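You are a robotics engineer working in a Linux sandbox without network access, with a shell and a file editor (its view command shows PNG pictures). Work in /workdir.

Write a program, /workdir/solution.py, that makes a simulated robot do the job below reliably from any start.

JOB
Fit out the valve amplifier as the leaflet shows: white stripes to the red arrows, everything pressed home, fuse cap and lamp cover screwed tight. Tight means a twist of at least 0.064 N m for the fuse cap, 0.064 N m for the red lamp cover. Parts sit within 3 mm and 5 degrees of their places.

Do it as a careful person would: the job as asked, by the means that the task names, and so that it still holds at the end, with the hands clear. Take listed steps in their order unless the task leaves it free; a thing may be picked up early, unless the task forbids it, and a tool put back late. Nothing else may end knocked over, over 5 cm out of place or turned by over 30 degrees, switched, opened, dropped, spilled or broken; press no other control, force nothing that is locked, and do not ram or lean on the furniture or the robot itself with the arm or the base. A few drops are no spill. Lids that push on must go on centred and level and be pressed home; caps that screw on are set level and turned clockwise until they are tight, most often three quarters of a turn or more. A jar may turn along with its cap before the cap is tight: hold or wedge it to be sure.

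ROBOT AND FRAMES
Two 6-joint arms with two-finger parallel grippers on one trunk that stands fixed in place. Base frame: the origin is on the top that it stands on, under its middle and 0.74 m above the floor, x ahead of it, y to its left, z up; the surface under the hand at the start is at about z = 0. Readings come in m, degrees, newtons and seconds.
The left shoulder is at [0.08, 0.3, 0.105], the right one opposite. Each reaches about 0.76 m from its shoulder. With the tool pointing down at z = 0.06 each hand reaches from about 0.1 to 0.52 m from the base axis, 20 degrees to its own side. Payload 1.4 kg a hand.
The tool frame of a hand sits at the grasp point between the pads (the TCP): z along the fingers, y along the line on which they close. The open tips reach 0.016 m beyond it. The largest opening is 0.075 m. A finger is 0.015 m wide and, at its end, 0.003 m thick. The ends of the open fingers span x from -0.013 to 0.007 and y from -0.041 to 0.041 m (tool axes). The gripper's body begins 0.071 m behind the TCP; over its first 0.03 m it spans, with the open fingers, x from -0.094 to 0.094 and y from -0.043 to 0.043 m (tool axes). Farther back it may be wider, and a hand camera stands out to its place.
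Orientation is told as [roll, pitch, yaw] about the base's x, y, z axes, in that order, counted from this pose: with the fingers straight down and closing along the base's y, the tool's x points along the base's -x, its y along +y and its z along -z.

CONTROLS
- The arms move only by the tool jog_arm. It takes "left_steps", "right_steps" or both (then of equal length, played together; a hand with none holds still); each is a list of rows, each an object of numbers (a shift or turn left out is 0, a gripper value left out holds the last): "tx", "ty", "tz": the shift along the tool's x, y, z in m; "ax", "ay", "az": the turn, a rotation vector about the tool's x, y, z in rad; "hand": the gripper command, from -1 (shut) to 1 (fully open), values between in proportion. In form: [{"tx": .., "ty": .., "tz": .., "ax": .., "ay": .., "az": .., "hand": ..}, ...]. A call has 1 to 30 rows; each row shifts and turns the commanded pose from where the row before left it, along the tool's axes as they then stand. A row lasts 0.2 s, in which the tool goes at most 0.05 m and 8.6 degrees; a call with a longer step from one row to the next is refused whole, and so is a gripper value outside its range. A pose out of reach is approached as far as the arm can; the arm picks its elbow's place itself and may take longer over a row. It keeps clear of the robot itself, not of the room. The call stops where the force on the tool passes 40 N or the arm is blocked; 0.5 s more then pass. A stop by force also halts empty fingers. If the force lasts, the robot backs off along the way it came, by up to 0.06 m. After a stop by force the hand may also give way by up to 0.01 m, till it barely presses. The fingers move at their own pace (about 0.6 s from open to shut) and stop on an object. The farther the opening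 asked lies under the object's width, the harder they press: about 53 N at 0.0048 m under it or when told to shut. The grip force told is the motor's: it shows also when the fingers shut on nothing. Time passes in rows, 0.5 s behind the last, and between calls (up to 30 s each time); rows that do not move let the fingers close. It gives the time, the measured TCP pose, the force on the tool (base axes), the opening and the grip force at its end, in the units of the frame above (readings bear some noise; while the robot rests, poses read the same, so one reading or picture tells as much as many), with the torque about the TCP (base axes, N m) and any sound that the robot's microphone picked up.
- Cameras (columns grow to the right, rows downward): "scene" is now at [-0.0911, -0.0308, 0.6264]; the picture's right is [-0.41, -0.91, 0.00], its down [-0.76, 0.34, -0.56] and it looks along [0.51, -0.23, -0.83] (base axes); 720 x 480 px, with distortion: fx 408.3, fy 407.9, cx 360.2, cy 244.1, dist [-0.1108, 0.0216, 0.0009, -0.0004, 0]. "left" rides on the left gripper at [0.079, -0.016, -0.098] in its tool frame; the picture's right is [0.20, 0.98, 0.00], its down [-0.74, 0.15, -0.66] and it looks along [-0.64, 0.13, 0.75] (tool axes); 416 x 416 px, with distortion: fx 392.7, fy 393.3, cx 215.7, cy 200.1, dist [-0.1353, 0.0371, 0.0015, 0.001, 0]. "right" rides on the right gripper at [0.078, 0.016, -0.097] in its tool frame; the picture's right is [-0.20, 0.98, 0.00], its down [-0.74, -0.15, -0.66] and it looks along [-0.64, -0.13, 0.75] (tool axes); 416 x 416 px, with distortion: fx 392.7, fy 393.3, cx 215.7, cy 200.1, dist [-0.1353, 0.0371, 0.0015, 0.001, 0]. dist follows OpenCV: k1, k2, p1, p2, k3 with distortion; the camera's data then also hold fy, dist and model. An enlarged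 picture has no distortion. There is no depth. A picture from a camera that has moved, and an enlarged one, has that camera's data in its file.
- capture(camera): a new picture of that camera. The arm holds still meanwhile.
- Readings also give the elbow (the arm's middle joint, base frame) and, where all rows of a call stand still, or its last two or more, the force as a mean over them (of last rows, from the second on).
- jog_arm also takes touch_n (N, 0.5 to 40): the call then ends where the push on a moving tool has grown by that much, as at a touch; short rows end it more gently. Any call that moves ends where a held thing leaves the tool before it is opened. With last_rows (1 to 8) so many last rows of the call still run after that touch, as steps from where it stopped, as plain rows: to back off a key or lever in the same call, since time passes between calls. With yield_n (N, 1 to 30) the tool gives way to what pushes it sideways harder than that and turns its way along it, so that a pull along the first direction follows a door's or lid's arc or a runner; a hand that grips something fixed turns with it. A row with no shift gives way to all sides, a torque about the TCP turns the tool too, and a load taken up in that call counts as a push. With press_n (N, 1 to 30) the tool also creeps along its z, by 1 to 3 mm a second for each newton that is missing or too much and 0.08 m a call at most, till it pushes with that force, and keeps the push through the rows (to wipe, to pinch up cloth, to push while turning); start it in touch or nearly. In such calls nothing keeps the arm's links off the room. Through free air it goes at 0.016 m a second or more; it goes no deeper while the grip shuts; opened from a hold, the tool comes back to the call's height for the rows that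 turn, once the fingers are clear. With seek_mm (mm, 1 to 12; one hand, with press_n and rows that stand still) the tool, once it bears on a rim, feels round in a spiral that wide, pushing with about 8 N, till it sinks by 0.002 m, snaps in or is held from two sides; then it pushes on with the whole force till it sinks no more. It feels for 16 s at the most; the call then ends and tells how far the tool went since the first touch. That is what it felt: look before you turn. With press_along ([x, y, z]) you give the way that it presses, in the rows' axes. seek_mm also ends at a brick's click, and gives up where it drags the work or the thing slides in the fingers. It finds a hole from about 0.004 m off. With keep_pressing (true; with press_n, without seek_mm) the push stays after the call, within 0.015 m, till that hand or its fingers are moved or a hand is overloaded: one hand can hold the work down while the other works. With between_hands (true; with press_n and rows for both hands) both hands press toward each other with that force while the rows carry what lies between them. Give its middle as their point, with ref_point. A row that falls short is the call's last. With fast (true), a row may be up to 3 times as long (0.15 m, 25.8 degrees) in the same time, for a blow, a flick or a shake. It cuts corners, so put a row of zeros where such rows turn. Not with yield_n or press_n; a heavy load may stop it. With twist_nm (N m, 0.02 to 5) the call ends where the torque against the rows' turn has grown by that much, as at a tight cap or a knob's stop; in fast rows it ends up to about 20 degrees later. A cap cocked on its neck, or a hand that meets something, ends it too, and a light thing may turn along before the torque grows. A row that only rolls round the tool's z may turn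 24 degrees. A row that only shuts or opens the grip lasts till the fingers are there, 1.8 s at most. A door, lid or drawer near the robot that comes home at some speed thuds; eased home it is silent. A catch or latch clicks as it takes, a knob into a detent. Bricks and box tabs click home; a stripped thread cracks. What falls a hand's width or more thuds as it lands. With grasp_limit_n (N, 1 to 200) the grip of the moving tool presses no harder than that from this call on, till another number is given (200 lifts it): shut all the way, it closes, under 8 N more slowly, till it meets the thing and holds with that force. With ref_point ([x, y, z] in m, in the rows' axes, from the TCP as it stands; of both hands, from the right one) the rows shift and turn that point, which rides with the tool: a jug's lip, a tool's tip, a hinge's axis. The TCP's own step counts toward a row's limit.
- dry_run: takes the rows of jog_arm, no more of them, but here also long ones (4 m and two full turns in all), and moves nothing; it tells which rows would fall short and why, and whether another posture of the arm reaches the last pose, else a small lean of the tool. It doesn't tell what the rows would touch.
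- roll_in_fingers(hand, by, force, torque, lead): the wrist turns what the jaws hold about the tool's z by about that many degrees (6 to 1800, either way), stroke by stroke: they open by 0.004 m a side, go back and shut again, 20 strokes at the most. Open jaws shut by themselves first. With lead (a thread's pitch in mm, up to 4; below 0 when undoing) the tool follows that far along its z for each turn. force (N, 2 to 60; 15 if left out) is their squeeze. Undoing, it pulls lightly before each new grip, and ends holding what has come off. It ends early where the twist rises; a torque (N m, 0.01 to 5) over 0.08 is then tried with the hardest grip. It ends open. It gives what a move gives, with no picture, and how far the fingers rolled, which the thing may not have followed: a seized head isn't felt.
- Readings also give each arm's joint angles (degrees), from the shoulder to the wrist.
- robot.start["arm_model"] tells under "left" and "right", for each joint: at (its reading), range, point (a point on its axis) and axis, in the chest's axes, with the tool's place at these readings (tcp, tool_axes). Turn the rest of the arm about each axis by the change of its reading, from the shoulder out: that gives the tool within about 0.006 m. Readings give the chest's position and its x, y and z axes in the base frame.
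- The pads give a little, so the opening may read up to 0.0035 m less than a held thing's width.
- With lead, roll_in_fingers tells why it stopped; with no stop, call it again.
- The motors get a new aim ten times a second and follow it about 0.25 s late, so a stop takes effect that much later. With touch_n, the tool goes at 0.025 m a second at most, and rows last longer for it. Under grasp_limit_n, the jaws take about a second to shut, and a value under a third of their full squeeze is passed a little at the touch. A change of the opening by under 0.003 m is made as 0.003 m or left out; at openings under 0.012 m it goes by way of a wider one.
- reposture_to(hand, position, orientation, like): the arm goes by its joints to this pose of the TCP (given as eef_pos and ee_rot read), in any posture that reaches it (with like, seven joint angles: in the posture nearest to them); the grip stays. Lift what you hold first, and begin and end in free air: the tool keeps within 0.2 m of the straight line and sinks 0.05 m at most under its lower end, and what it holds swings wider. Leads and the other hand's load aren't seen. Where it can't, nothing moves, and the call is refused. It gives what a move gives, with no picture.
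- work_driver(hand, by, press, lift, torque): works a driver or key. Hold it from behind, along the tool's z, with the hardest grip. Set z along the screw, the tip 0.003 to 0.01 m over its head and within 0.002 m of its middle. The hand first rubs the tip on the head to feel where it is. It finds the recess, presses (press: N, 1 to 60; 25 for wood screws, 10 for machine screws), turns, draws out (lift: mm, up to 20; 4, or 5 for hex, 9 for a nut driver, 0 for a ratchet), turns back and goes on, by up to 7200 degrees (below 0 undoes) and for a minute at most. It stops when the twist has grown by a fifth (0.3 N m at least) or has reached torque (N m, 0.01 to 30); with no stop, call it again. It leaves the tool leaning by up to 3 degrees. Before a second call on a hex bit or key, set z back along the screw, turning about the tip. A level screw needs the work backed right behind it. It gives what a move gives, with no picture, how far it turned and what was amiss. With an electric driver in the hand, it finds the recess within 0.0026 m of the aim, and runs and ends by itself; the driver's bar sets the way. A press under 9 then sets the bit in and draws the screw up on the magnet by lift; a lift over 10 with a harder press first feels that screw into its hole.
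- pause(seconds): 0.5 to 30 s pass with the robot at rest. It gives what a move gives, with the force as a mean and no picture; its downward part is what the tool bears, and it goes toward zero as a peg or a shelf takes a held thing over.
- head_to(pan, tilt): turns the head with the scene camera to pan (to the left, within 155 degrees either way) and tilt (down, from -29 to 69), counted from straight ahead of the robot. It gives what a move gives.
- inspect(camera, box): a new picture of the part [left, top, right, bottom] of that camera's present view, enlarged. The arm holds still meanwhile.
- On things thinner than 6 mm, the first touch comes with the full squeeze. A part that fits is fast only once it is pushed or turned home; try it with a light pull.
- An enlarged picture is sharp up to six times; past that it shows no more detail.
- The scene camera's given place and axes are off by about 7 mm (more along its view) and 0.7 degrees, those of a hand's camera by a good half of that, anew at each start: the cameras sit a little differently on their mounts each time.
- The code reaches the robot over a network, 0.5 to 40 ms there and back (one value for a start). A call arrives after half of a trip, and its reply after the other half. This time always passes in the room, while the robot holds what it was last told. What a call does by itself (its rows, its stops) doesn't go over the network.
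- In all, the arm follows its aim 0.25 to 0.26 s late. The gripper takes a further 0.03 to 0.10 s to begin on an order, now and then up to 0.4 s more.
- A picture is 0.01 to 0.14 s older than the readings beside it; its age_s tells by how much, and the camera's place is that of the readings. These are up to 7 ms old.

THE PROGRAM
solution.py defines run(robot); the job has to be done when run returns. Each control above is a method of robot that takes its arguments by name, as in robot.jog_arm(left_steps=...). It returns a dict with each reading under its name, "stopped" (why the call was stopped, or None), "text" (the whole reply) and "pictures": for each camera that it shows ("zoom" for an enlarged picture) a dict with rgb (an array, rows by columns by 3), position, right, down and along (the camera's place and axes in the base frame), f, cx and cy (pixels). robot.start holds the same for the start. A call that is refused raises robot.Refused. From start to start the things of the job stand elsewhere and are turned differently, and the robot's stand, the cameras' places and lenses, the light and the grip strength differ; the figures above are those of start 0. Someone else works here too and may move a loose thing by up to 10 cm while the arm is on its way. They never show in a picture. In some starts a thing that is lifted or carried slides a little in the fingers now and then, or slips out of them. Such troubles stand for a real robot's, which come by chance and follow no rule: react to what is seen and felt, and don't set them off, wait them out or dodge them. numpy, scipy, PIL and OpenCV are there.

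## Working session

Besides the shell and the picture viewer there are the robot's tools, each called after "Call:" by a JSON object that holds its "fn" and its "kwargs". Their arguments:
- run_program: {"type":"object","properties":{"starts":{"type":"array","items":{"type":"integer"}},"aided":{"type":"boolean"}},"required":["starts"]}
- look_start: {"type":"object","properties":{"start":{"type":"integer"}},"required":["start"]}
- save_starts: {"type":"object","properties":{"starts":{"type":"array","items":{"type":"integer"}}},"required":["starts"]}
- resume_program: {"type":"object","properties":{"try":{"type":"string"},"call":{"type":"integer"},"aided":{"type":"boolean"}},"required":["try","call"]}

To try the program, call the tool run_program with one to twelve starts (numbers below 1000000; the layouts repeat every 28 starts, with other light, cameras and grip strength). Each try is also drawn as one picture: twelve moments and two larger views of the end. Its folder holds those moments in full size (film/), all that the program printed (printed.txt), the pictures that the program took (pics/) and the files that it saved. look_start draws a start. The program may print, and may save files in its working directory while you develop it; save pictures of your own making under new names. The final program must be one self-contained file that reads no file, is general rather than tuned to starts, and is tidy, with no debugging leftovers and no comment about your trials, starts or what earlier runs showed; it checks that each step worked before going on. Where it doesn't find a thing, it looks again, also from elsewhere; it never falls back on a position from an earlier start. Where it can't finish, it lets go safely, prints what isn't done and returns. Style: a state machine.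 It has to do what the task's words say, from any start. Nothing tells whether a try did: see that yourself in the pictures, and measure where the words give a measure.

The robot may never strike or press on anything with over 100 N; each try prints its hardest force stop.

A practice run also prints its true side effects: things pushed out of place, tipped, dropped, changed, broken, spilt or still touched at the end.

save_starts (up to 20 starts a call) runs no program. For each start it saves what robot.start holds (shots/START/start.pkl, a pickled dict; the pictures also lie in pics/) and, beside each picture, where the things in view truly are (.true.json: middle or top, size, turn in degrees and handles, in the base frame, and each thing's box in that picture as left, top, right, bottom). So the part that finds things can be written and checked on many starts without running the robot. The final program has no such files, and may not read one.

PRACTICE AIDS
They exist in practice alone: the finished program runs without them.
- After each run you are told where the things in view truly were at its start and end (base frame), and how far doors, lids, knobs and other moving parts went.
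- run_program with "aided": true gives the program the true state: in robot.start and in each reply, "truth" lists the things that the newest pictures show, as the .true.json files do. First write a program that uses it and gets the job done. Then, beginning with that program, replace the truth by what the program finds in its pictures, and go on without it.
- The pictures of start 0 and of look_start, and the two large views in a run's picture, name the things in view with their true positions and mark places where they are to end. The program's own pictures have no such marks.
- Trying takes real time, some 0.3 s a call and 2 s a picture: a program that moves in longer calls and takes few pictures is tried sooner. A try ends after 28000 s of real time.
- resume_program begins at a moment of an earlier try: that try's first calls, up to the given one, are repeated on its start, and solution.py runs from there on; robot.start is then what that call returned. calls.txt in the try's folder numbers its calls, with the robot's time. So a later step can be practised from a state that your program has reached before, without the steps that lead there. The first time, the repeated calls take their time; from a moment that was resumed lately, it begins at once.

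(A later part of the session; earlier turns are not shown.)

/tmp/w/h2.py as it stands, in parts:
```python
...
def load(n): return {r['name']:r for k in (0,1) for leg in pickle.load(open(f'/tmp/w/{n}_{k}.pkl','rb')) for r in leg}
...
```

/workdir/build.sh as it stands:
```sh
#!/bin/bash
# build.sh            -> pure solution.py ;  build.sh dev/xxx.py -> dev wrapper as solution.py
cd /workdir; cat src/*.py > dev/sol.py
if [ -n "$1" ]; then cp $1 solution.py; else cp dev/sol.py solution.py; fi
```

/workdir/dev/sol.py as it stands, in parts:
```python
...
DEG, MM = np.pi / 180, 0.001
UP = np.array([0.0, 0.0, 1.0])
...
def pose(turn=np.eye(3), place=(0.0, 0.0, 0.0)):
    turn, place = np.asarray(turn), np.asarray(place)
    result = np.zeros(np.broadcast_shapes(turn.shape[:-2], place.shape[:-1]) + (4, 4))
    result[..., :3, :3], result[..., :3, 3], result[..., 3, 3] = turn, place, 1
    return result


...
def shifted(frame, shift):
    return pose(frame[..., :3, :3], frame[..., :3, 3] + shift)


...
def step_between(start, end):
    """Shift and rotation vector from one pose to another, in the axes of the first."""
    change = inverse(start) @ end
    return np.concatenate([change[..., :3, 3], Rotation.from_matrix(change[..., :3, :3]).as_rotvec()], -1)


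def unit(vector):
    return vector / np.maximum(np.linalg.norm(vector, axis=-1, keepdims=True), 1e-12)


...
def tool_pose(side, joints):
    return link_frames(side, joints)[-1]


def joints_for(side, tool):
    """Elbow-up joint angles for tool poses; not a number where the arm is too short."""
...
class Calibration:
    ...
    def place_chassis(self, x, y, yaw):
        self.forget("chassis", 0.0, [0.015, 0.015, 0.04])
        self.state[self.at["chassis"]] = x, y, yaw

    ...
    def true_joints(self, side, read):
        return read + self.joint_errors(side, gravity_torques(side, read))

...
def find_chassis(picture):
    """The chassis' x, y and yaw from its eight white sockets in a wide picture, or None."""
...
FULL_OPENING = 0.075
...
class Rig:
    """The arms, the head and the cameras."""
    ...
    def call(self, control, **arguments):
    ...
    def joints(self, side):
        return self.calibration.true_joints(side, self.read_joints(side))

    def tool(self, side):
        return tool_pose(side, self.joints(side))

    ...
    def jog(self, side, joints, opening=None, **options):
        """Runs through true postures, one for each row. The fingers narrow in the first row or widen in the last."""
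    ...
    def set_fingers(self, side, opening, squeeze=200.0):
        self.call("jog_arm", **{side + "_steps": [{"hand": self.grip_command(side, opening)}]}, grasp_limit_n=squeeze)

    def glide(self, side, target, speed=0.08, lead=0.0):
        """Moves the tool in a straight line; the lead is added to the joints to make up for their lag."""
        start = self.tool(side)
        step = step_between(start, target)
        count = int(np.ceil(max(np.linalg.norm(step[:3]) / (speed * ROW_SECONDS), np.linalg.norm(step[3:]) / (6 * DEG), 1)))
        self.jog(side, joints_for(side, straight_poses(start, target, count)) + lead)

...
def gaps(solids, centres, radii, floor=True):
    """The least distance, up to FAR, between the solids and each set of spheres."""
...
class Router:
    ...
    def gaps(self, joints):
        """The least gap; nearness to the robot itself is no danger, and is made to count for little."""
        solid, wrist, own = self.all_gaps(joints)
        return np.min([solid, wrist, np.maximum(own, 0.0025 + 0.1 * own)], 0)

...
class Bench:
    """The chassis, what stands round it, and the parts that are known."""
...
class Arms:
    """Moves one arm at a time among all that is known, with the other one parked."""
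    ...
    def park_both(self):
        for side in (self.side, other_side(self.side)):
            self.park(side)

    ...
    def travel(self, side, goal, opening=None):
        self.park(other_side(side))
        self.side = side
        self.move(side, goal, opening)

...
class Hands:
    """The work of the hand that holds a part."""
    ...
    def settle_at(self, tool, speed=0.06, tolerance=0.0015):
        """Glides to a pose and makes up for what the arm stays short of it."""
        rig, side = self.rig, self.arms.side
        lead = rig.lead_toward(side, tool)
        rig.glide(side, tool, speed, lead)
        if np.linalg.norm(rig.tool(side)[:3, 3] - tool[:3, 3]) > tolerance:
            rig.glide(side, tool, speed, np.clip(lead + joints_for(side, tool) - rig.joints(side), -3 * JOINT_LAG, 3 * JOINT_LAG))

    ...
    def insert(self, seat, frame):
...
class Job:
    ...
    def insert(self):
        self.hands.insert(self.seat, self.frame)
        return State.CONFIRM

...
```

```bash
cd /workdir; cat src/65_edges.py
```

```text
# ----------------------------------------------------------------------------
# Measuring a part exactly by its edges
# ----------------------------------------------------------------------------

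@dataclass
class Contour:
    """What shows as edges: rims, and the sides of opaque and of clear stretches. All are (height, radius) in mm."""

    opaque: list
    rims: list
    clear: tuple = ()

    def edges(self, eye, spacing):
        """Points on the edges that show from a place in the part's frame, and the ways in which the edges run."""
        eye, points, runs = eye / MM, [], []
        for line in (*self.opaque, *self.clear):
            for (z0, r0), (z1, r1) in zip(line, line[1:]):
                slope = (r1 - r0) / (z1 - z0)
                cosine = (r0 + slope * (eye[2] - z0)) / np.hypot(*eye[:2])
                count = round((z1 - z0) * np.hypot(*unit(eye - z0 * UP)[:2]) / spacing / (1 + (line in self.clear)))
                for angle in heading(eye) + np.array([1, -1]) * np.arccos(cosine) if abs(cosine) < 1 else ():
                    out, rise = np.array([np.cos(angle), np.sin(angle), 0]), (np.arange(count)[:, None] + 0.5) / max(count, 1) * (z1 - z0)
                    points.append((r0 + slope * rise) * out + (z0 + rise) * UP)
                    runs.append(np.tile(unit(slope * out + UP), (count, 1)))
        for z, radius in self.rims:
            ring = circle(int(5 * radius / spacing))
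            points.append(radius * ring + z * UP)
            runs.append(np.cross(UP, ring))
        points, runs = np.concatenate(points), np.concatenate(runs)
        rays, shows = eye - points, np.ones(len(points), bool)
        nearest = -np.sum(points[:, :2] * rays[:, :2], 1) / np.sum(rays[:, :2] ** 2, 1)
        for heights, radii in map(np.transpose, self.opaque):
            levels = np.clip(heights, heights[0] + 0.01, heights[-1] - 0.01)
            shares = np.column_stack([nearest, (levels - points[:, 2:]) / (rays[:, 2:] + 1e-9)])
            x, y, z = np.moveaxis(points[:, None] + shares[..., None] * rays[:, None], -1, 0)
            shows &= ~np.any((shares > 0) & (np.hypot(x, y) < np.interp(z, heights, radii, 0, 0) - 0.1), 1)
        return points[shows] * MM, runs[shows]


def valve_contour(base_top, micas, getter, glass):
    base, discs = [(14, 12.7), (15, 14.3), (base_top, 14.3)], [[(z - 0.3, 10.7), (z + 0.3, 10.7)] for z in micas]
    return Contour([base, *discs, getter], base + [getter[0]] + [(z, 10.7) for z in micas], [[(base_top, 12.8)] + glass])


CONTOURS = {
    TALL: valve_contour(32.4, (43.4, 80.5), [(92.8, 14), (97.4, 10.8), (99.4, 4)],
                        [(37, 16), (89.9, 15.9), (94.8, 14.3), (98.5, 9), (100, 3)]),
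    RECTIFIER: valve_contour(36.5, (48, 92), [(104.2, 12), (108.7, 10.7), (111, 3)],
                             [(43.4, 14), (76.8, 19.3), (88, 16.5), (94.6, 13.1), (104, 12.8), (109, 10.8)]),
    SHORT: valve_contour(32.4, (44, 57.2), [(72, 10.3), (73.8, 7.5), (75.2, 3)], [(36.6, 13.7), (67.2, 13.8), (71.3, 12), (74.2, 7.7), (76, 3)]),
    CAPACITOR: Contour([[(14, 12.7), (15, 14.3), (28, 14.3)], [(28, 15.7), (29, 16.9), (80.3, 16.9), (82, 14.6)]],
                       [(14, 12.7), (15, 14.3), (28, 15.7), (29, 16.9), (82, 14.6), (82, 13.5)]),
    SHIELD: Contour([[(0, 17.6), (7.3, 17.6), (9, 17.15), (67.9, 17.15), (70, 15.2)]],
                    [(0, 17.6), (0, 16.4), (67.9, 17.15), (70, 15.2), (70, 7.5)]),
    KNOB: Contour([[(0, 11.65), (3, 11.65)], [(3, 10.2), (16.2, 9.1), (17, 8.15)]], [(0, 11.65), (3, 11.65), (17, 8.15)]),
    COVER: Contour([[(0, 9.9), (12, 9.8), (13, 8.6), (20.3, 8.3), (24, 5.8), (25.3, 2.8)]], [(0, 9.9), (0, 7)]),
    CAP: Contour([[(0, 10.05), (16, 10.05), (18, 8.6)]], [(0, 10.05), (18, 8.6)]),
    BULB: Contour([[(0, 4.45), (14, 4.45)], [(14, 4.55), (22.5, 4.75), (26, 3.3)]], [(0, 4.45), (14, 4.55), (26, 3.3)]),
    FUSE: Contour([[(0, 3.15), (6, 3.15)], [(6, 2.95), (26, 2.95)], [(26, 3.15), (32, 3.15)]], [(0, 3.15), (6, 3.15), (26, 3.15), (32, 3.15)]),
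    FUSE_IN_STAND: Contour([[(0, 9), (11.7, 9)], [(12, 2.95), (26, 2.95)], [(26, 3.15), (32, 3.15)]], [(0, 9), (11.7, 9), (26, 3.15), (32, 3.15)]),
    FUSE_POST: Contour([[(0, 9.5), (19.1, 9.5)], [(20, 6.55), (25.2, 6.55)]], [(19.1, 9.5), (20, 6.55), (25.2, 6.55), (25.2, 3.3)]),
    SOCKET: Contour([[(0, 16.05), (3.5, 16.05)]], [(3.5, 16.05)]),
    SHAFT: Contour([[(2, 3), (13, 3)]], [(2, 3), (13, 3)]),
    LAMP_POST: Contour([[(0, 9.5), (7, 9.5)], [(7, 6.6), (13, 6.6)]], [(6.8, 9.5), (13, 6.6), (13.5, 5.3)]),
}


def edges_across(sight, pixels, normals, reach):
    """For each pixel, how far off along its normal the strongest edges lie, and how clear they are."""
    steps, along = np.arange(-int(reach) - 3, int(reach) + 4), normals[:, ::-1] * (1, -1)
    lines = np.mean([sample(sight.rgb, pixels[:, None] + steps[:, None] * normals[:, None] + side * along[:, None]) for side in (-1.2, 0, 1.2)], 0)
    slope = np.linalg.norm(lines[:, 2:] - lines[:, :-2], axis=-1)
    before, here, after = slope[:, :-2], slope[:, 1:-1], slope[:, 2:]
    clear = np.where((here > before) & (here >= after), np.tanh((here / np.sqrt(lines[:, 2:-2].mean(-1) + 10)) ** 2 / 3), 0)
    places = steps[2:-2] + 0.5 * (before - after) / np.minimum(before - 2 * here + after, -1e-6)
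    best = np.argsort(-clear * np.exp(-0.5 * (steps[2:-2] / reach) ** 2), axis=1)[:, :6]
    return np.take_along_axis(places, best, 1), np.take_along_axis(clear, best, 1)


def fit_edges(sight, kind, frame, pivot, moves):
    """Fits a part to the edges in a picture; returns its frame and the share of its edges that are met.

    The moves are shifts and turns about the pivot by which it may well be off.
    """
    picture, total, scale = sight.picture, np.zeros(len(moves)), sight.picture.scale_at(pivot)
    fine, chance = max(0.00015 / scale, 0.6), np.random.default_rng(0)

    def moved(offsets):
        return pose(place=pivot) @ from_step(offsets @ moves) @ pose(place=-pivot) @ frame

    for doubt in (1.0, 0.15):
        now = moved(total)
        local, runs = CONTOURS[kind].edges(apply(inverse(now), sight.eye), max(kind.radius / MM / 14, 0.4))
        points = apply(now, local)
        shows = sight.sees(points)
        if shows.sum() < 20:
            return frame, 0.0
        points, runs = points[shows], runs[shows] @ now[:3, :3].T
        pixels = picture.project(points)
        normals = unit(picture.project(points + 1e-4 * runs) - pixels)[:, ::-1] * (1, -1)
        shifts = moves[:, None, :3] + np.cross(moves[:, None, 3:], points - pivot)
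        effects = np.sum((picture.project(points + 0.01 * shifts) - pixels) * normals, -1) / 0.01
        spread = doubt * np.percentile(np.linalg.norm(effects, axis=0), 80)
        places, clear = edges_across(sight, pixels, normals, 2.5 * spread + 3 * fine)
        offsets = doubt * chance.normal(size=(int(50 * doubt), len(moves))) * np.linspace(0, 1.5, int(50 * doubt))[:, None]
        for width in np.geomspace(max(0.4 * spread, 1.5 * fine), fine, 10):
            votes = clear * np.exp(-0.5 * ((places - (offsets @ effects)[..., None]) / width) ** 2)
            weights = votes / (votes.sum(-1, keepdims=True) + 0.2) * 25 / len(points) / width ** 2
            normal = np.einsum("mn,in,jn->mij", weights.sum(-1), effects, effects) + np.eye(len(moves))
            offsets = np.linalg.solve(normal, ((weights * places).sum(-1) @ effects.T - total)[..., None])[..., 0]
        met = votes.max(-1).mean(1)
        best = np.argmax(met - 0.005 * np.sum((offsets + total) ** 2, 1))
        total = total + offsets[best]
    return moved(total), float(met[best]) * min(shows.mean() / 0.3, 1)


def fit_near(sight, kind, frame, pivot, moves, starts, judge=lambda *fit: fit):
    """The best fit from the frame itself and from some starts, which are given as multiples of the moves."""
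    fits = []
    for offsets in [np.zeros(len(moves)), *starts]:
        step = offsets @ moves
        start = pose(place=pivot) @ from_step(step) @ pose(place=-pivot) @ frame
        fitted, met = judge(*fit_edges(sight, kind, start, pivot + step[:3], moves))
        fits.append((met - 0.03 * offsets.any(), fitted, met))
    return max(fits, key=lambda fit: fit[0])[1:]


def end_on(sight, part, reach):
    """The moves that show if a camera looks along a long part from close by, which are mostly those across its view; else None."""
    ray = unit(part.middle - sight.eye)
    if part.kind.length > 0.05 and abs(ray @ part.frame[:3, 2]) > END_ON and sight.picture.scale_at(part.middle) < 0.0005:
        return np.array([reach, reach, 0.4 * reach, 1 * DEG, 1 * DEG, 0])[:, None] * np.kron(np.eye(2), along_axis(ray, ray)[:3, :3].T)
    return None


def base_share(sight, kind, frame):
    """How much a valve's base has its own colour, as far as it is in view."""
    if not kind.stripe:
        return 1.0
    points = apply(frame, np.linspace(*kind.stripe, 4)[:, None, None] * MM * UP + 0.0143 * circle(24))
    shows = sight.sees(points) & (circle(24) @ frame[:3, :3].T @ unit(sight.eye - points.mean((0, 1))) > 0.4)
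    shares = sight.share(sight.picture.project(points), COLOURS.index(kind.look[3][2]))
    return (shares[shows].sum() + 3) / (shows.sum() + 3)


def refit(sight, bench, part, reach=0.003):
    """Fits a resting part anew, in each way of resting that is still in question; returns how surely it shows."""
    kind, fits = FUSE_IN_STAND if part.in_stand else part.kind, []
    across = end_on(sight, part, reach) if part.examined else None
    starts = [bench.rested(part, way) for way in ((1,) if part.oriented or part.stands or across is not None else (1, -1))]
    if kind in STANDERS and not part.handled and not part.stands:
        starts.append(bench.stood(kind, part.middle))
    for foot, axis in starts:
        start, stands = along_axis(axis, foot), abs(axis[2]) > 0.8
        moves = np.diag([reach, reach, 0.0015, 1 * DEG, 1 * DEG, 0 if stands else reach / kind.length]) if across is None else across
        frame, met = fit_near(sight, kind, start, part.middle, moves, 1.8 * circle(4) @ np.eye(3, 6))
        if (part.examined or stands > part.stands) and met < part.kind.least:
            wider = fit_near(sight, kind, start, part.middle, moves, 3.6 * circle(10) @ np.eye(3, 6))[0]
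            wider, better = fit_edges(sight, kind, wider, part.middle, moves)
            frame, met = (wider, better) if better > met + 0.03 else (frame, met)
        met *= 1 if part.examined else min(base_share(sight, kind, frame) / 0.3, 1)
        fits.append((met + 0.05 * stands, met, frame))
    fits.sort(key=lambda fit: -fit[0])
    _, met, frame = fits[0]
    if met > DOUBTFUL * part.kind.least:
        part.move_to(frame[:3, 3], frame[:3, 2])
        part.oriented |= met > part.kind.least and (len(fits) > 1 and met - fits[1][1] > 0.12 or part.stands)
        study(sight, part)
    return met


def pinched(kind, grip):
    """How a part sits in the tool's frame once the pads have centred it and squared it up, and the height at which they hold it."""
    foot, axis = grip[:3, 3], grip[:3, 2].copy()
    crosswise = abs(axis[1]) < 0.6
    height = np.clip((np.array([0, 0, TIP_Z - 0.005]) - foot) @ axis, 0, kind.length) if crosswise else kind.length / 2
    pinch = (foot + height * axis) * (1, 0, 1)
    axis = unit(axis * (1, not crosswise, 1))
    return along_axis(axis, pinch - height * axis, grip[:3, 0]), height


def fit_held(sight, part, tool):
    """Fits a part between the fingers: as it was, as it has slid down, or anywhere near; returns the share of its edges that are met."""
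    kind, squared = part.kind, pinched(part.kind, inverse(tool) @ part.frame)
    pinch, least, skew = apply(tool @ squared[0], squared[1] * UP), DOUBTFUL * kind.least, 4 * DEG if kind.length > 0.05 else 10 * DEG
    pads, across = tool[:3, 1], abs(unit(part.middle - sight.eye) @ part.frame[:3, 2]) > END_ON
    down = unit(pads * pads[2] - UP)
    ways = np.kron(np.eye(2), [np.cross(pads, down), pads, down])
    still = np.array([0.0008, 0.0004, 0.0008, 0.7 * DEG, 1 * DEG, 0.7 * DEG])[:, None] * ways
    slid = np.array([0.0012, 0.0005, 0.003, 1.5 * DEG, 2 * DEG, 1.5 * DEG])[:, None] * ways
    loose = np.array([0.003, 0.0005, 0.003, 1.5 * DEG, 5 * DEG, 1.5 * DEG])[:, None] * ways
    if across:
        still[3::2] = slid[3::2] = loose[3::2] = 0
        still[:3, :3] -= 0.7 * np.outer(still[:3, :3] @ part.frame[:3, 2], part.frame[:3, 2])

    def likely(frame, met):
        grip = inverse(tool) @ frame
        square, height = pinched(kind, grip)
        off = np.linalg.norm(apply(grip, height * UP) - apply(square, height * UP)) > 0.003 or grip[:3, 2] @ square[:3, 2] < np.cos(skew)
        return (part.frame, min(met, 0.6 * kind.least)) if off else (frame, met)

    frame, met = likely(*fit_edges(sight, kind, part.frame, pinch, still))
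    lower, near = np.outer((1.5, 3), np.eye(6)[2]), 1.8 * np.vstack([np.eye(6)[::2], -np.eye(6)[::2]])
    far = np.array([(x, 0, z, 0, turn, 0) for x, z, turn in itertools.product((-3, 0, 3), (-3, 0, 3), (-4, 0, 4))])
    for moves, starts, gain in ((slid, lower, 0.05), (loose, near, 0.12), (loose, far, 0.05)):
        if starts is not far or met < least:
            other, better = fit_near(sight, kind, tool @ squared[0], pinch, moves, starts, likely)
            if better > max(met + gain + 0.1 * across, least):
                frame, met = other, better
    if met > least:
        part.move_to(frame[:3, 3], frame[:3, 2])
    return met
```

```bash
cd /workdir; cat > dev/w_fric.py <<'E'
import sys; sys.path.insert(0,'/workdir/dev')
from sol import *
import pickle
def run(robot):
    rig=Rig(robot); side='right'; rng=np.random.default_rng(0); out=[]
    rig.calibration.place_chassis(*find_chassis(rig.lenses['scene'])); bench=Bench(rig.calibration.chassis); arms=Arms(rig,bench); arms.park_both()
    hands=Hands(rig,bench,arms,None); arms.side=side
    router=arms.router(side,FULL_OPENING)
    def ease(target,speed,lead):
        start=rig.tool(side); step=step_between(start,target); n=int(np.ceil(max(1.6*np.linalg.norm(step[:3])/(speed*.2),2)))
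        sh=(1-(1-np.arange(1,n+1)/n)**2)[:,None]
        rig.jog(side,joints_for(side,start@pose(Rotation.from_rotvec(sh*step[3:]).as_matrix(),sh*step[:3]))+lead)
    def lead(target,L): return L*DEG*np.clip((joints_for(side,target)-rig.joints(side))/(L*DEG),-1,1)
    miss=lambda T:(rig.tool(side)[:3,3]-T[:3,3])*1000
    for pi,P in enumerate(([-80,9,85,55,52,80],[-35,45,38,35,103,12],[-30,0,85,75,85,-43])):
        P=np.array(P)*DEG
        while router.gaps(P[None])[0]<.06 and abs(P[0])>.05: P[0]*=.8; P[1]-=1*DEG
        if router.gaps(P[None])[0]<.06: continue
        arms.travel(side,P); T0=tool_pose(side,P)
        for k in range(4):
            way=.035*unit(-T0[:3,2]+rng.uniform(0,.6)*UP); T=shifted(T0,-.3*way+rng.normal(size=3)*.002)
            for v in 'ABCD':
                rig.glide(side,shifted(T,way+rng.normal(size=3)*.004),.15); m=[]
                if v=='A': rig.glide(side,shifted(T,.7*way)); hands.settle_at(T)
                elif v=='B': ease(T,.06,lead(T,.17))
                else:
                    S=shifted(T,.15*way); l=lead(S,.17)
                    if v=='C': ease(S,.06,l)
                    else: rig.glide(side,S,.06,l)
                    m.append(miss(S)); ease(T,.015,l+joints_for(side,S)-rig.joints(side))
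                m.append(miss(T)); out.append((pi,v,m,way))
        pickle.dump(out,open('fric.pkl','wb'))
E
./build.sh dev/w_fric.py
```

```text
(no output)
```

Call:
{"fn": "run_program", "kwargs": {"starts": [0,1], "aided": true}}

```text
start 0: the program ran to its end; ended at 164 s after 145 calls; force stops 0; side effects: none; picture: runs/037_start0/film.png
truly, at the start (base frame, m): white fuse middle [0.283, -0.529, 0.024], turned -86.0 degrees; pilot bulb middle [0.181, -0.356, 0.013], turned -17.0 degrees; tall valve middle [0.213, -0.066, 0.015], turned 26.0 degrees; tall valve middle [0.15, 0.044, 0.015], turned -47.0 degrees; rectifier valve middle [0.391, 0.041, 0.063], turned -90.0 degrees; blue capacitor middle [0.541, 0.01, 0.017], turned -58.0 degrees; blue capacitor middle [0.465, -0.098, 0.016], turned -145.0 degrees; short valve middle [0.126, -0.209, 0.014], turned -171.0 degrees; short valve middle [0.487, -0.154, 0.014], turned -94.0 degrees; short valve middle [0.475, -0.213, 0.014], turned 36.0 degrees; valve shield middle [0.474, -0.571, 0.025], turned -74.0 degrees; valve shield middle [0.344, -0.703, 0.018], turned -149.0 degrees; valve shield middle [0.166, -0.663, 0.018], turned 175.0 degrees; fuse cap middle [0.609, -0.657, 0.009], turned 76.0 degrees; cream knob middle [0.433, -0.689, 0.009], turned 165.0 degrees; cream knob middle [0.19, -0.559, 0.009], turned -74.0 degrees
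truly, at the end (base frame, m): pilot bulb middle [0.181, -0.356, 0.013], turned -17.0 degrees; tall valve middle [0.213, -0.066, 0.015], turned 26.0 degrees; tall valve middle [0.15, 0.044, 0.015], turned -47.0 degrees; rectifier valve middle [0.391, 0.041, 0.063], turned -90.0 degrees; blue capacitor middle [0.541, 0.01, 0.017], turned -58.0 degrees; blue capacitor middle [0.465, -0.098, 0.016], turned -145.0 degrees; short valve middle [0.126, -0.209, 0.014], turned -171.0 degrees; short valve middle [0.487, -0.154, 0.014], turned -94.0 degrees; short valve middle [0.475, -0.213, 0.014], turned 36.0 degrees; valve shield middle [0.474, -0.571, 0.025], turned -74.0 degrees; valve shield middle [0.166, -0.663, 0.018], turned 175.0 degrees; fuse cap middle [0.609, -0.657, 0.009], turned 76.0 degrees; cream knob middle [0.433, -0.689, 0.009], turned 165.0 degrees; cream knob middle [0.104, -0.464, 0.009], turned -35.0 degrees; cream knob middle [0.392, -0.563, 0.017], turned 74.0 degrees; amplifier parts board middle [0.378, -0.563, 0.01], turned -86.0 degrees

start 1: the program ran to its end; ended at 161 s after 144 calls; force stops 0; side effects: none; picture: runs/037_start1/film.png
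truly, at the start (base frame, m): white fuse middle [0.268, -0.538, 0.024], turned -90.0 degrees; tall valve middle [0.533, 0.03, 0.015], turned -57.0 degrees; tall valve middle [0.157, 0.087, 0.015], turned -118.0 degrees; rectifier valve middle [0.512, -0.041, 0.018], turned -169.0 degrees; blue capacitor middle [0.347, 0.122, 0.017], turned 86.0 degrees; blue capacitor middle [0.483, -0.178, 0.017], turned -32.0 degrees; short valve middle [0.171, -0.176, 0.014], turned 6.0 degrees; short valve middle [0.122, -0.045, 0.014], turned 176.0 degrees; short valve middle [0.055, -0.114, 0.014], turned -87.0 degrees; valve shield middle [0.58, -0.596, 0.017], turned -179.0 degrees; valve shield middle [0.419, -0.601, 0.026], turned -160.0 degrees; valve shield middle [0.484, -0.266, 0.018], turned 77.0 degrees; fuse cap middle [0.606, -0.634, 0.009], turned 49.0 degrees; red lamp cover middle [0.325, -0.543, 0.016], turned 108.0 degrees; cream knob middle [0.144, -0.321, 0.009], turned 171.0 degrees; cream knob middle [0.329, -0.702, 0.009], turned 132.0 degrees
truly, at the end (base frame, m): tall valve middle [0.533, 0.03, 0.015], turned -57.0 degrees; tall valve middle [0.157, 0.087, 0.015], turned -118.0 degrees; rectifier valve middle [0.512, -0.041, 0.018], turned -169.0 degrees; blue capacitor middle [0.347, 0.122, 0.017], turned 86.0 degrees; blue capacitor middle [0.483, -0.178, 0.017], turned -32.0 degrees; short valve middle [0.171, -0.176, 0.014], turned 6.0 degrees; short valve middle [0.122, -0.045, 0.014], turned 176.0 degrees; short valve middle [0.055, -0.114, 0.014], turned -87.0 degrees; valve shield middle [0.58, -0.596, 0.017], turned -179.0 degrees; valve shield middle [0.419, -0.601, 0.026], turned -160.0 degrees; valve shield middle [0.484, -0.266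, 0.018], turned 77.0 degrees; red lamp cover middle [0.325, -0.543, 0.016], turned 108.0 degrees; cream knob middle [0.144, -0.321, 0.009], turned 171.0 degrees; cream knob middle [0.129, -0.518, 0.009], turned 10.0 degrees; amplifier parts board middle [0.36, -0.578, 0.01], turned -90.0 degrees; amplifier chassis middle [0.345, -0.28, 0.062], turned -90.0 degrees
```

```bash
cd /workdir; python - <<'E'
import pickle,numpy as np,glob
np.set_printoptions(precision=1,suppress=True,linewidth=200)
o=sum((pickle.load(open(f,'rb')) for f in sorted(glob.glob('runs/037_*/fric.pkl'))),[])
for p in range(3):
  for v in 'ABCD':
    M=np.array([r[2] for r in o if r[0]==p and r[1]==v])
    print(p,v,' | '.join('mean %s sd %s rms %.1f max %.1f'%(M[:,k].mean(0),M[:,k].std(0),np.sqrt((M[:,k]**2).sum(1).mean()),np.linalg.norm(M[:,k],axis=1).max()) for k in range(M.shape[1])))
E
```

```text
0 A mean [ 1.   0.4 -1.9] sd [0.5 0.6 1.3] rms 2.7 max 4.1
0 B mean [-0.9  0.   1.2] sd [0.9 0.8 1.8] rms 2.6 max 3.8
0 C mean [-1.3 -0.5  1.1] sd [0.6 1.  1.1] rms 2.4 max 3.0 | mean [ 1.8  1.3 -0.5] sd [0.5 0.6 0.4] rms 2.5 max 3.4
0 D mean [-1.  -0.4  0.6] sd [0.4 1.  1.1] rms 2.0 max 3.3 | mean [ 1.2  0.7 -0.4] sd [0.4 0.6 1.2] rms 2.0 max 2.8
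1 A mean [-0.6 -1.6 -0.8] sd [0.8 1.6 1.4] rms 2.9 max 6.4
1 B mean [0.1 2.4 1.5] sd [1.1 0.8 1.9] rms 3.6 max 4.0
1 C mean [-0.1  1.5  1.7] sd [0.9 1.3 1.8] rms 3.3 max 5.9 | mean [-1.  -0.8 -0.8] sd [1.2 1.2 2.9] rms 3.7 max 6.7
1 D mean [-0.9  1.1  1.1] sd [0.6 1.4 1.6] rms 2.8 max 4.6 | mean [ 0.6 -1.   0.2] sd [0.8 1.4 1.7] rms 2.7 max 4.5
2 A mean [-0.2 -0.  -0.7] sd [0.6 0.7 0.6] rms 1.3 max 2.2
2 B mean [-0.4 -0.2 -1.2] sd [0.6 1.  1.3] rms 2.2 max 3.4
2 C mean [-0.2  0.2 -0.1] sd [0.7 1.3 1.3] rms 2.0 max 3.1 | mean [-0.   0.2 -0.6] sd [1.  1.  1.6] rms 2.2 max 3.3
2 D mean [-0.7 -1.  -0.8] sd [0.9 0.4 1.6] rms 2.4 max 3.6 | mean [0.3 0.5 0. ] sd [1.  1.6 1.7] rms 2.7 max 3.8
```

```bash
cd /workdir; python - <<'E'
s=open('dev/w_fric.py').read()
a=s.index("            for v in 'ABCD':"); b=s.index("        pickle.dump")
s=s[:a]+'''            for v in 'EF':
                rig.glide(side,shifted(T,way+rng.normal(size=3)*.004),.15); m=[]
                l=lead(T,.2); rig.glide(side,T,.06,l); m.append(miss(T)); aim=T
                for _ in range(3):
                    if np.linalg.norm(m[-1])>1.3:
                        aim=shifted(aim,-m[-1]/1000*(1 if v=='E' else .6)); rig.jog(side,[joints_for(side,aim)+l]*1)
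                    m.append(miss(T))
                rig.set_fingers(side,.02 if v=='E' else .04); m.append(miss(T))
                out.append((pi,v,m,way))
        T=rig.tool(side); print('zero rows')
        for k in range(4): rig.call('jog_arm',right_steps=[{}]); print(miss(T).round(1))
        print('tiny steps'); c=rig.calibration.true_joints(side,joints_for(side,rig.commanded[side])); C=tool_pose(side,c)
        for k in range(1,13): rig.jog(side,joints_for(side,shifted(C,k*.0005*UP))); print(k*.5,miss(T).round(1))
'''+s[b:]
open('dev/w_fric.py','w').write(s)
E
./build.sh dev/w_fric.py
```

```text
(no output)
```

Call:
{"fn": "run_program", "kwargs": {"starts": [0,1], "aided": true}}

```text
start 0: the program ran to its end; ended at 168 s after 187 calls; force stops 0; side effects: none; picture: runs/038_start0/film.png
truly, at the start (base frame, m): white fuse middle [0.283, -0.529, 0.024], turned -86.0 degrees; pilot bulb middle [0.181, -0.356, 0.013], turned -17.0 degrees; tall valve middle [0.213, -0.066, 0.015], turned 26.0 degrees; tall valve middle [0.15, 0.044, 0.015], turned -47.0 degrees; rectifier valve middle [0.391, 0.041, 0.063], turned -90.0 degrees; blue capacitor middle [0.541, 0.01, 0.017], turned -58.0 degrees; blue capacitor middle [0.465, -0.098, 0.016], turned -145.0 degrees; short valve middle [0.126, -0.209, 0.014], turned -171.0 degrees; short valve middle [0.487, -0.154, 0.014], turned -94.0 degrees; short valve middle [0.475, -0.213, 0.014], turned 36.0 degrees; valve shield middle [0.474, -0.571, 0.025], turned -74.0 degrees; valve shield middle [0.344, -0.703, 0.018], turned -149.0 degrees; valve shield middle [0.166, -0.663, 0.018], turned 175.0 degrees; fuse cap middle [0.609, -0.657, 0.009], turned 76.0 degrees; cream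 knob middle [0.433, -0.689, 0.009], turned 165.0 degrees; cream knob middle [0.19, -0.559, 0.009], turned -74.0 degrees
truly, at the end (base frame, m): pilot bulb middle [0.181, -0.356, 0.013], turned -17.0 degrees; tall valve middle [0.213, -0.066, 0.015], turned 26.0 degrees; tall valve middle [0.15, 0.044, 0.015], turned -47.0 degrees; rectifier valve middle [0.391, 0.041, 0.063], turned -90.0 degrees; blue capacitor middle [0.541, 0.01, 0.017], turned -58.0 degrees; blue capacitor middle [0.465, -0.098, 0.016], turned -145.0 degrees; short valve middle [0.126, -0.209, 0.014], turned -171.0 degrees; short valve middle [0.487, -0.154, 0.014], turned -94.0 degrees; short valve middle [0.475, -0.213, 0.014], turned 36.0 degrees; valve shield middle [0.474, -0.571, 0.025], turned -74.0 degrees; valve shield middle [0.166, -0.663, 0.018], turned 175.0 degrees; fuse cap middle [0.609, -0.657, 0.009], turned 76.0 degrees; cream knob middle [0.433, -0.689, 0.009], turned 165.0 degrees; cream knob middle [0.104, -0.464, 0.009], turned -35.0 degrees; cream knob middle [0.392, -0.563, 0.017], turned 74.0 degrees; amplifier parts board middle [0.378, -0.563, 0.01], turned -86.0 degrees
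zero rows
[0. 0. 0.]
[0. 0. 0.]
[0. 0. 0.]
[0. 0. 0.]
tiny steps
0.5 [-0.2  0.2  0.1]
1.0 [-0.1  0.1  1.1]
1.5 [-0.1  0.1  1.2]
2.0 [-0.3  0.2  2.7]
2.5 [0.4 0.1 3.6]
3.0 [0.3 0.1 3.6]
3.5 [0.1 0.3 4.4]
4.0 [0.  0.3 4.6]
4.5 [0.  0.3 4.6]
5.0 [-0.   0.4  6.2]
5.5 [-0.   0.4  6.2]
6.0 [-0.2  0.6  7.2]
zero rows
[0. 0. 0.]
[ 0.   0.1 -0. ]
[0.1 0.1 0. ]
[0.1 0.1 0.2]
tiny steps
0.5 [0.1 0.1 0.2]
1.0 [0.1 0.1 0.2]
1.5 [-0.   0.3  2.4]
2.0 [-0.2  0.1  2.7]
2.5 [-0.2  0.1  2.6]
3.0 [-0.2  0.1  2.3]
3.5 [-0.3  0.1  4.8]
4.0 [-0.3  0.1  4.9]
4.5 [ 0.  -0.1  6.1]
5.0 [-0.1  0.3  7.1]
5.5 [0.  0.2 6.3]
6.0 [-0.2  0.1  6.8]
zero rows
[0. 0. 0.]
[0. 0. 0.]
[0. 0. 0.]
[0. 0. 0.]
tiny steps
0.5 [-0.1  0.   0.4]
1.0 [-0.1  0.   0.4]
1.5 [ 0.5 -0.3  2.6]
2.0 [ 0.5 -0.4  2.5]
2.5 [ 0.5 -0.3  3.2]
3.0 [ 0.5 -0.3  3.2]
3.5 [-0.  -0.2  3.9]
4.0 [-0.1 -0.1  4.9]
4.5 [-0.  -0.1  5. ]
5.0 [ 0.9 -0.6  5.7]
5.5 [ 0.7 -0.4  7.1]
6.0 [ 0.7 -0.4  7.1]

start 1: the program ran to its end; ended at 159 s after 181 calls; force stops 0; side effects: none; picture: runs/038_start1/film.png
truly, at the start (base frame, m): white fuse middle [0.268, -0.538, 0.024], turned -90.0 degrees; tall valve middle [0.533, 0.03, 0.015], turned -57.0 degrees; tall valve middle [0.157, 0.087, 0.015], turned -118.0 degrees; rectifier valve middle [0.512, -0.041, 0.018], turned -169.0 degrees; blue capacitor middle [0.347, 0.122, 0.017], turned 86.0 degrees; blue capacitor middle [0.483, -0.178, 0.017], turned -32.0 degrees; short valve middle [0.171, -0.176, 0.014], turned 6.0 degrees; short valve middle [0.122, -0.045, 0.014], turned 176.0 degrees; short valve middle [0.055, -0.114, 0.014], turned -87.0 degrees; valve shield middle [0.58, -0.596, 0.017], turned -179.0 degrees; valve shield middle [0.419, -0.601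, 0.026], turned -160.0 degrees; valve shield middle [0.484, -0.266, 0.018], turned 77.0 degrees; fuse cap middle [0.606, -0.634, 0.009], turned 49.0 degrees; red lamp cover middle [0.325, -0.543, 0.016], turned 108.0 degrees; cream knob middle [0.144, -0.321, 0.009], turned 171.0 degrees; cream knob middle [0.329, -0.702, 0.009], turned 132.0 degrees
truly, at the end (base frame, m): tall valve middle [0.533, 0.03, 0.015], turned -57.0 degrees; tall valve middle [0.157, 0.087, 0.015], turned -118.0 degrees; rectifier valve middle [0.512, -0.041, 0.018], turned -169.0 degrees; blue capacitor middle [0.347, 0.122, 0.017], turned 86.0 degrees; blue capacitor middle [0.483, -0.178, 0.017], turned -32.0 degrees; short valve middle [0.171, -0.176, 0.014], turned 6.0 degrees; short valve middle [0.122, -0.045, 0.014], turned 176.0 degrees; short valve middle [0.055, -0.114, 0.014], turned -87.0 degrees; valve shield middle [0.58, -0.596, 0.017], turned -179.0 degrees; valve shield middle [0.419, -0.601, 0.026], turned -160.0 degrees; valve shield middle [0.484, -0.266, 0.018], turned 77.0 degrees; red lamp cover middle [0.325, -0.543, 0.016], turned 108.0 degrees; cream knob middle [0.144, -0.321, 0.009], turned 171.0 degrees; cream knob middle [0.129, -0.518, 0.009], turned 10.0 degrees; amplifier parts board middle [0.36, -0.578, 0.01], turned -90.0 degrees; amplifier chassis middle [0.345, -0.28, 0.062], turned -90.0 degrees
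zero rows
[0. 0. 0.]
[ 0.  -0.  -0.1]
[ 0.  -0.  -0.1]
[ 0.  -0.  -0.1]
tiny steps
0.5 [ 0.  -0.  -0.1]
1.0 [ 0.  0. -0.]
1.5 [ 0.  -0.1  0. ]
2.0 [ 0.1 -0.1  0.1]
2.5 [0.2 0.3 1.2]
3.0 [0.1 0.3 1.1]
3.5 [ 0.4 -0.2  2.2]
4.0 [0.2 0.  2.2]
4.5 [0.3 0.4 3.1]
5.0 [ 0.4 -0.1  4.6]
5.5 [0.2 0.2 4.8]
6.0 [0.3 0.1 5.2]
zero rows
[0. 0. 0.]
[0. 0. 0.]
[0. 0. 0.]
[0. 0. 0.]
tiny steps
0.5 [-0.6  0.4  4.8]
1.0 [-0.6  0.4  4.6]
1.5 [-0.6  0.4  4.7]
2.0 [-0.9  0.7  5.3]
2.5 [-0.9  0.9  5.7]
3.0 [-1.4  0.9 10.4]
3.5 [-1.3  1.1 10.4]
4.0 [-1.3  1.  10.5]
4.5 [-1.4  1.1 11.2]
5.0 [-1.4  1.2 11.2]
5.5 [-1.6  1.3 13.8]
6.0 [-1.6  1.3 14. ]
zero rows
[0. 0. 0.]
[0. 0. 0.]
[0. 0. 0.]
[0. 0. 0.]
tiny steps
0.5 [0. 0. 0.]
1.0 [-0.   0.   0.4]
1.5 [-0.2  0.1  0.6]
2.0 [-0.1  0.1  0.9]
2.5 [ 0.4 -0.1  2.6]
3.0 [ 0.5 -0.1  2.7]
3.5 [0.  0.3 3.7]
4.0 [0.  0.3 3.7]
4.5 [0.  0.3 3.7]
5.0 [0.2 0.  5.4]
5.5 [-0.3  0.3  5.9]
6.0 [-0.3  0.3  5.9]
```

```bash
cd /workdir; python - <<'E'
import pickle,numpy as np,glob
np.set_printoptions(precision=1,suppress=True,linewidth=200)
o=sum((pickle.load(open(f,'rb')) for f in sorted(glob.glob('runs/038_*/fric.pkl'))),[])
for p in range(3):
  for v in 'EF':
    M=np.array([r[2] for r in o if r[0]==p and r[1]==v])
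    print(p,v,' | '.join('rms %.1f max %.1f'%(np.sqrt((M[:,k]**2).sum(1).mean()),np.linalg.norm(M[:,k],axis=1).max()) for k in range(M.shape[1])))
E
paste runs/038_start0/printed.txt runs/038_start1/printed.txt
```

```text
0 E rms 1.8 max 2.7 | rms 2.6 max 5.0 | rms 2.0 max 3.7 | rms 1.4 max 2.0 | rms 1.6 max 2.0
0 F rms 1.7 max 2.3 | rms 2.3 max 4.2 | rms 2.0 max 3.8 | rms 1.8 max 2.6 | rms 1.8 max 2.8
1 E rms 2.9 max 4.5 | rms 3.3 max 5.5 | rms 6.3 max 10.9 | rms 4.9 max 9.3 | rms 4.6 max 8.7
1 F rms 3.1 max 5.2 | rms 4.4 max 8.2 | rms 4.6 max 6.0 | rms 3.6 max 5.3 | rms 3.4 max 5.6
2 E rms 2.5 max 4.0 | rms 2.5 max 3.3 | rms 1.9 max 2.7 | rms 1.4 max 1.8 | rms 1.5 max 1.8
2 F rms 2.1 max 2.6 | rms 1.8 max 2.5 | rms 1.4 max 2.1 | rms 1.2 max 2.1 | rms 1.0 max 1.8
zero rows	zero rows
[0. 0. 0.]	[0. 0. 0.]
[0. 0. 0.]	[ 0.  -0.  -0.1]
[0. 0. 0.]	[ 0.  -0.  -0.1]
[0. 0. 0.]	[ 0.  -0.  -0.1]
tiny steps	tiny steps
0.5 [-0.2  0.2  0.1]	0.5 [ 0.  -0.  -0.1]
1.0 [-0.1  0.1  1.1]	1.0 [ 0.  0. -0.]
1.5 [-0.1  0.1  1.2]	1.5 [ 0.  -0.1  0. ]
2.0 [-0.3  0.2  2.7]	2.0 [ 0.1 -0.1  0.1]
2.5 [0.4 0.1 3.6]	2.5 [0.2 0.3 1.2]
3.0 [0.3 0.1 3.6]	3.0 [0.1 0.3 1.1]
3.5 [0.1 0.3 4.4]	3.5 [ 0.4 -0.2  2.2]
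4.0 [0.  0.3 4.6]	4.0 [0.2 0.  2.2]
4.5 [0.  0.3 4.6]	4.5 [0.3 0.4 3.1]
5.0 [-0.   0.4  6.2]	5.0 [ 0.4 -0.1  4.6]
5.5 [-0.   0.4  6.2]	5.5 [0.2 0.2 4.8]
6.0 [-0.2  0.6  7.2]	6.0 [0.3 0.1 5.2]
zero rows	zero rows
[0. 0. 0.]	[0. 0. 0.]
[ 0.   0.1 -0. ]	[0. 0. 0.]
[0.1 0.1 0. ]	[0. 0. 0.]
[0.1 0.1 0.2]	[0. 0. 0.]
tiny steps	tiny steps
0.5 [0.1 0.1 0.2]	0.5 [-0.6  0.4  4.8]
1.0 [0.1 0.1 0.2]	1.0 [-0.6  0.4  4.6]
1.5 [-0.   0.3  2.4]	1.5 [-0.6  0.4  4.7]
2.0 [-0.2  0.1  2.7]	2.0 [-0.9  0.7  5.3]
2.5 [-0.2  0.1  2.6]	2.5 [-0.9  0.9  5.7]
3.0 [-0.2  0.1  2.3]	3.0 [-1.4  0.9 10.4]
3.5 [-0.3  0.1  4.8]	3.5 [-1.3  1.1 10.4]
4.0 [-0.3  0.1  4.9]	4.0 [-1.3  1.  10.5]
4.5 [ 0.  -0.1  6.1]	4.5 [-1.4  1.1 11.2]
5.0 [-0.1  0.3  7.1]	5.0 [-1.4  1.2 11.2]
5.5 [0.  0.2 6.3]	5.5 [-1.6  1.3 13.8]
6.0 [-0.2  0.1  6.8]	6.0 [-1.6  1.3 14. ]
zero rows	zero rows
[0. 0. 0.]	[0. 0. 0.]
[0. 0. 0.]	[0. 0. 0.]
[0. 0. 0.]	[0. 0. 0.]
[0. 0. 0.]	[0. 0. 0.]
tiny steps	tiny steps
0.5 [-0.1  0.   0.4]	0.5 [0. 0. 0.]
1.0 [-0.1  0.   0.4]	1.0 [-0.   0.   0.4]
1.5 [ 0.5 -0.3  2.6]	1.5 [-0.2  0.1  0.6]
2.0 [ 0.5 -0.4  2.5]	2.0 [-0.1  0.1  0.9]
2.5 [ 0.5 -0.3  3.2]	2.5 [ 0.4 -0.1  2.6]
3.0 [ 0.5 -0.3  3.2]	3.0 [ 0.5 -0.1  2.7]
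3.5 [-0.  -0.2  3.9]	3.5 [0.  0.3 3.7]
4.0 [-0.1 -0.1  4.9]	4.0 [0.  0.3 3.7]
4.5 [-0.  -0.1  5. ]	4.5 [0.  0.3 3.7]
5.0 [ 0.9 -0.6  5.7]	5.0 [0.2 0.  5.4]
5.5 [ 0.7 -0.4  7.1]	5.5 [-0.3  0.3  5.9]
6.0 [ 0.7 -0.4  7.1]	6.0 [-0.3  0.3  5.9]
```

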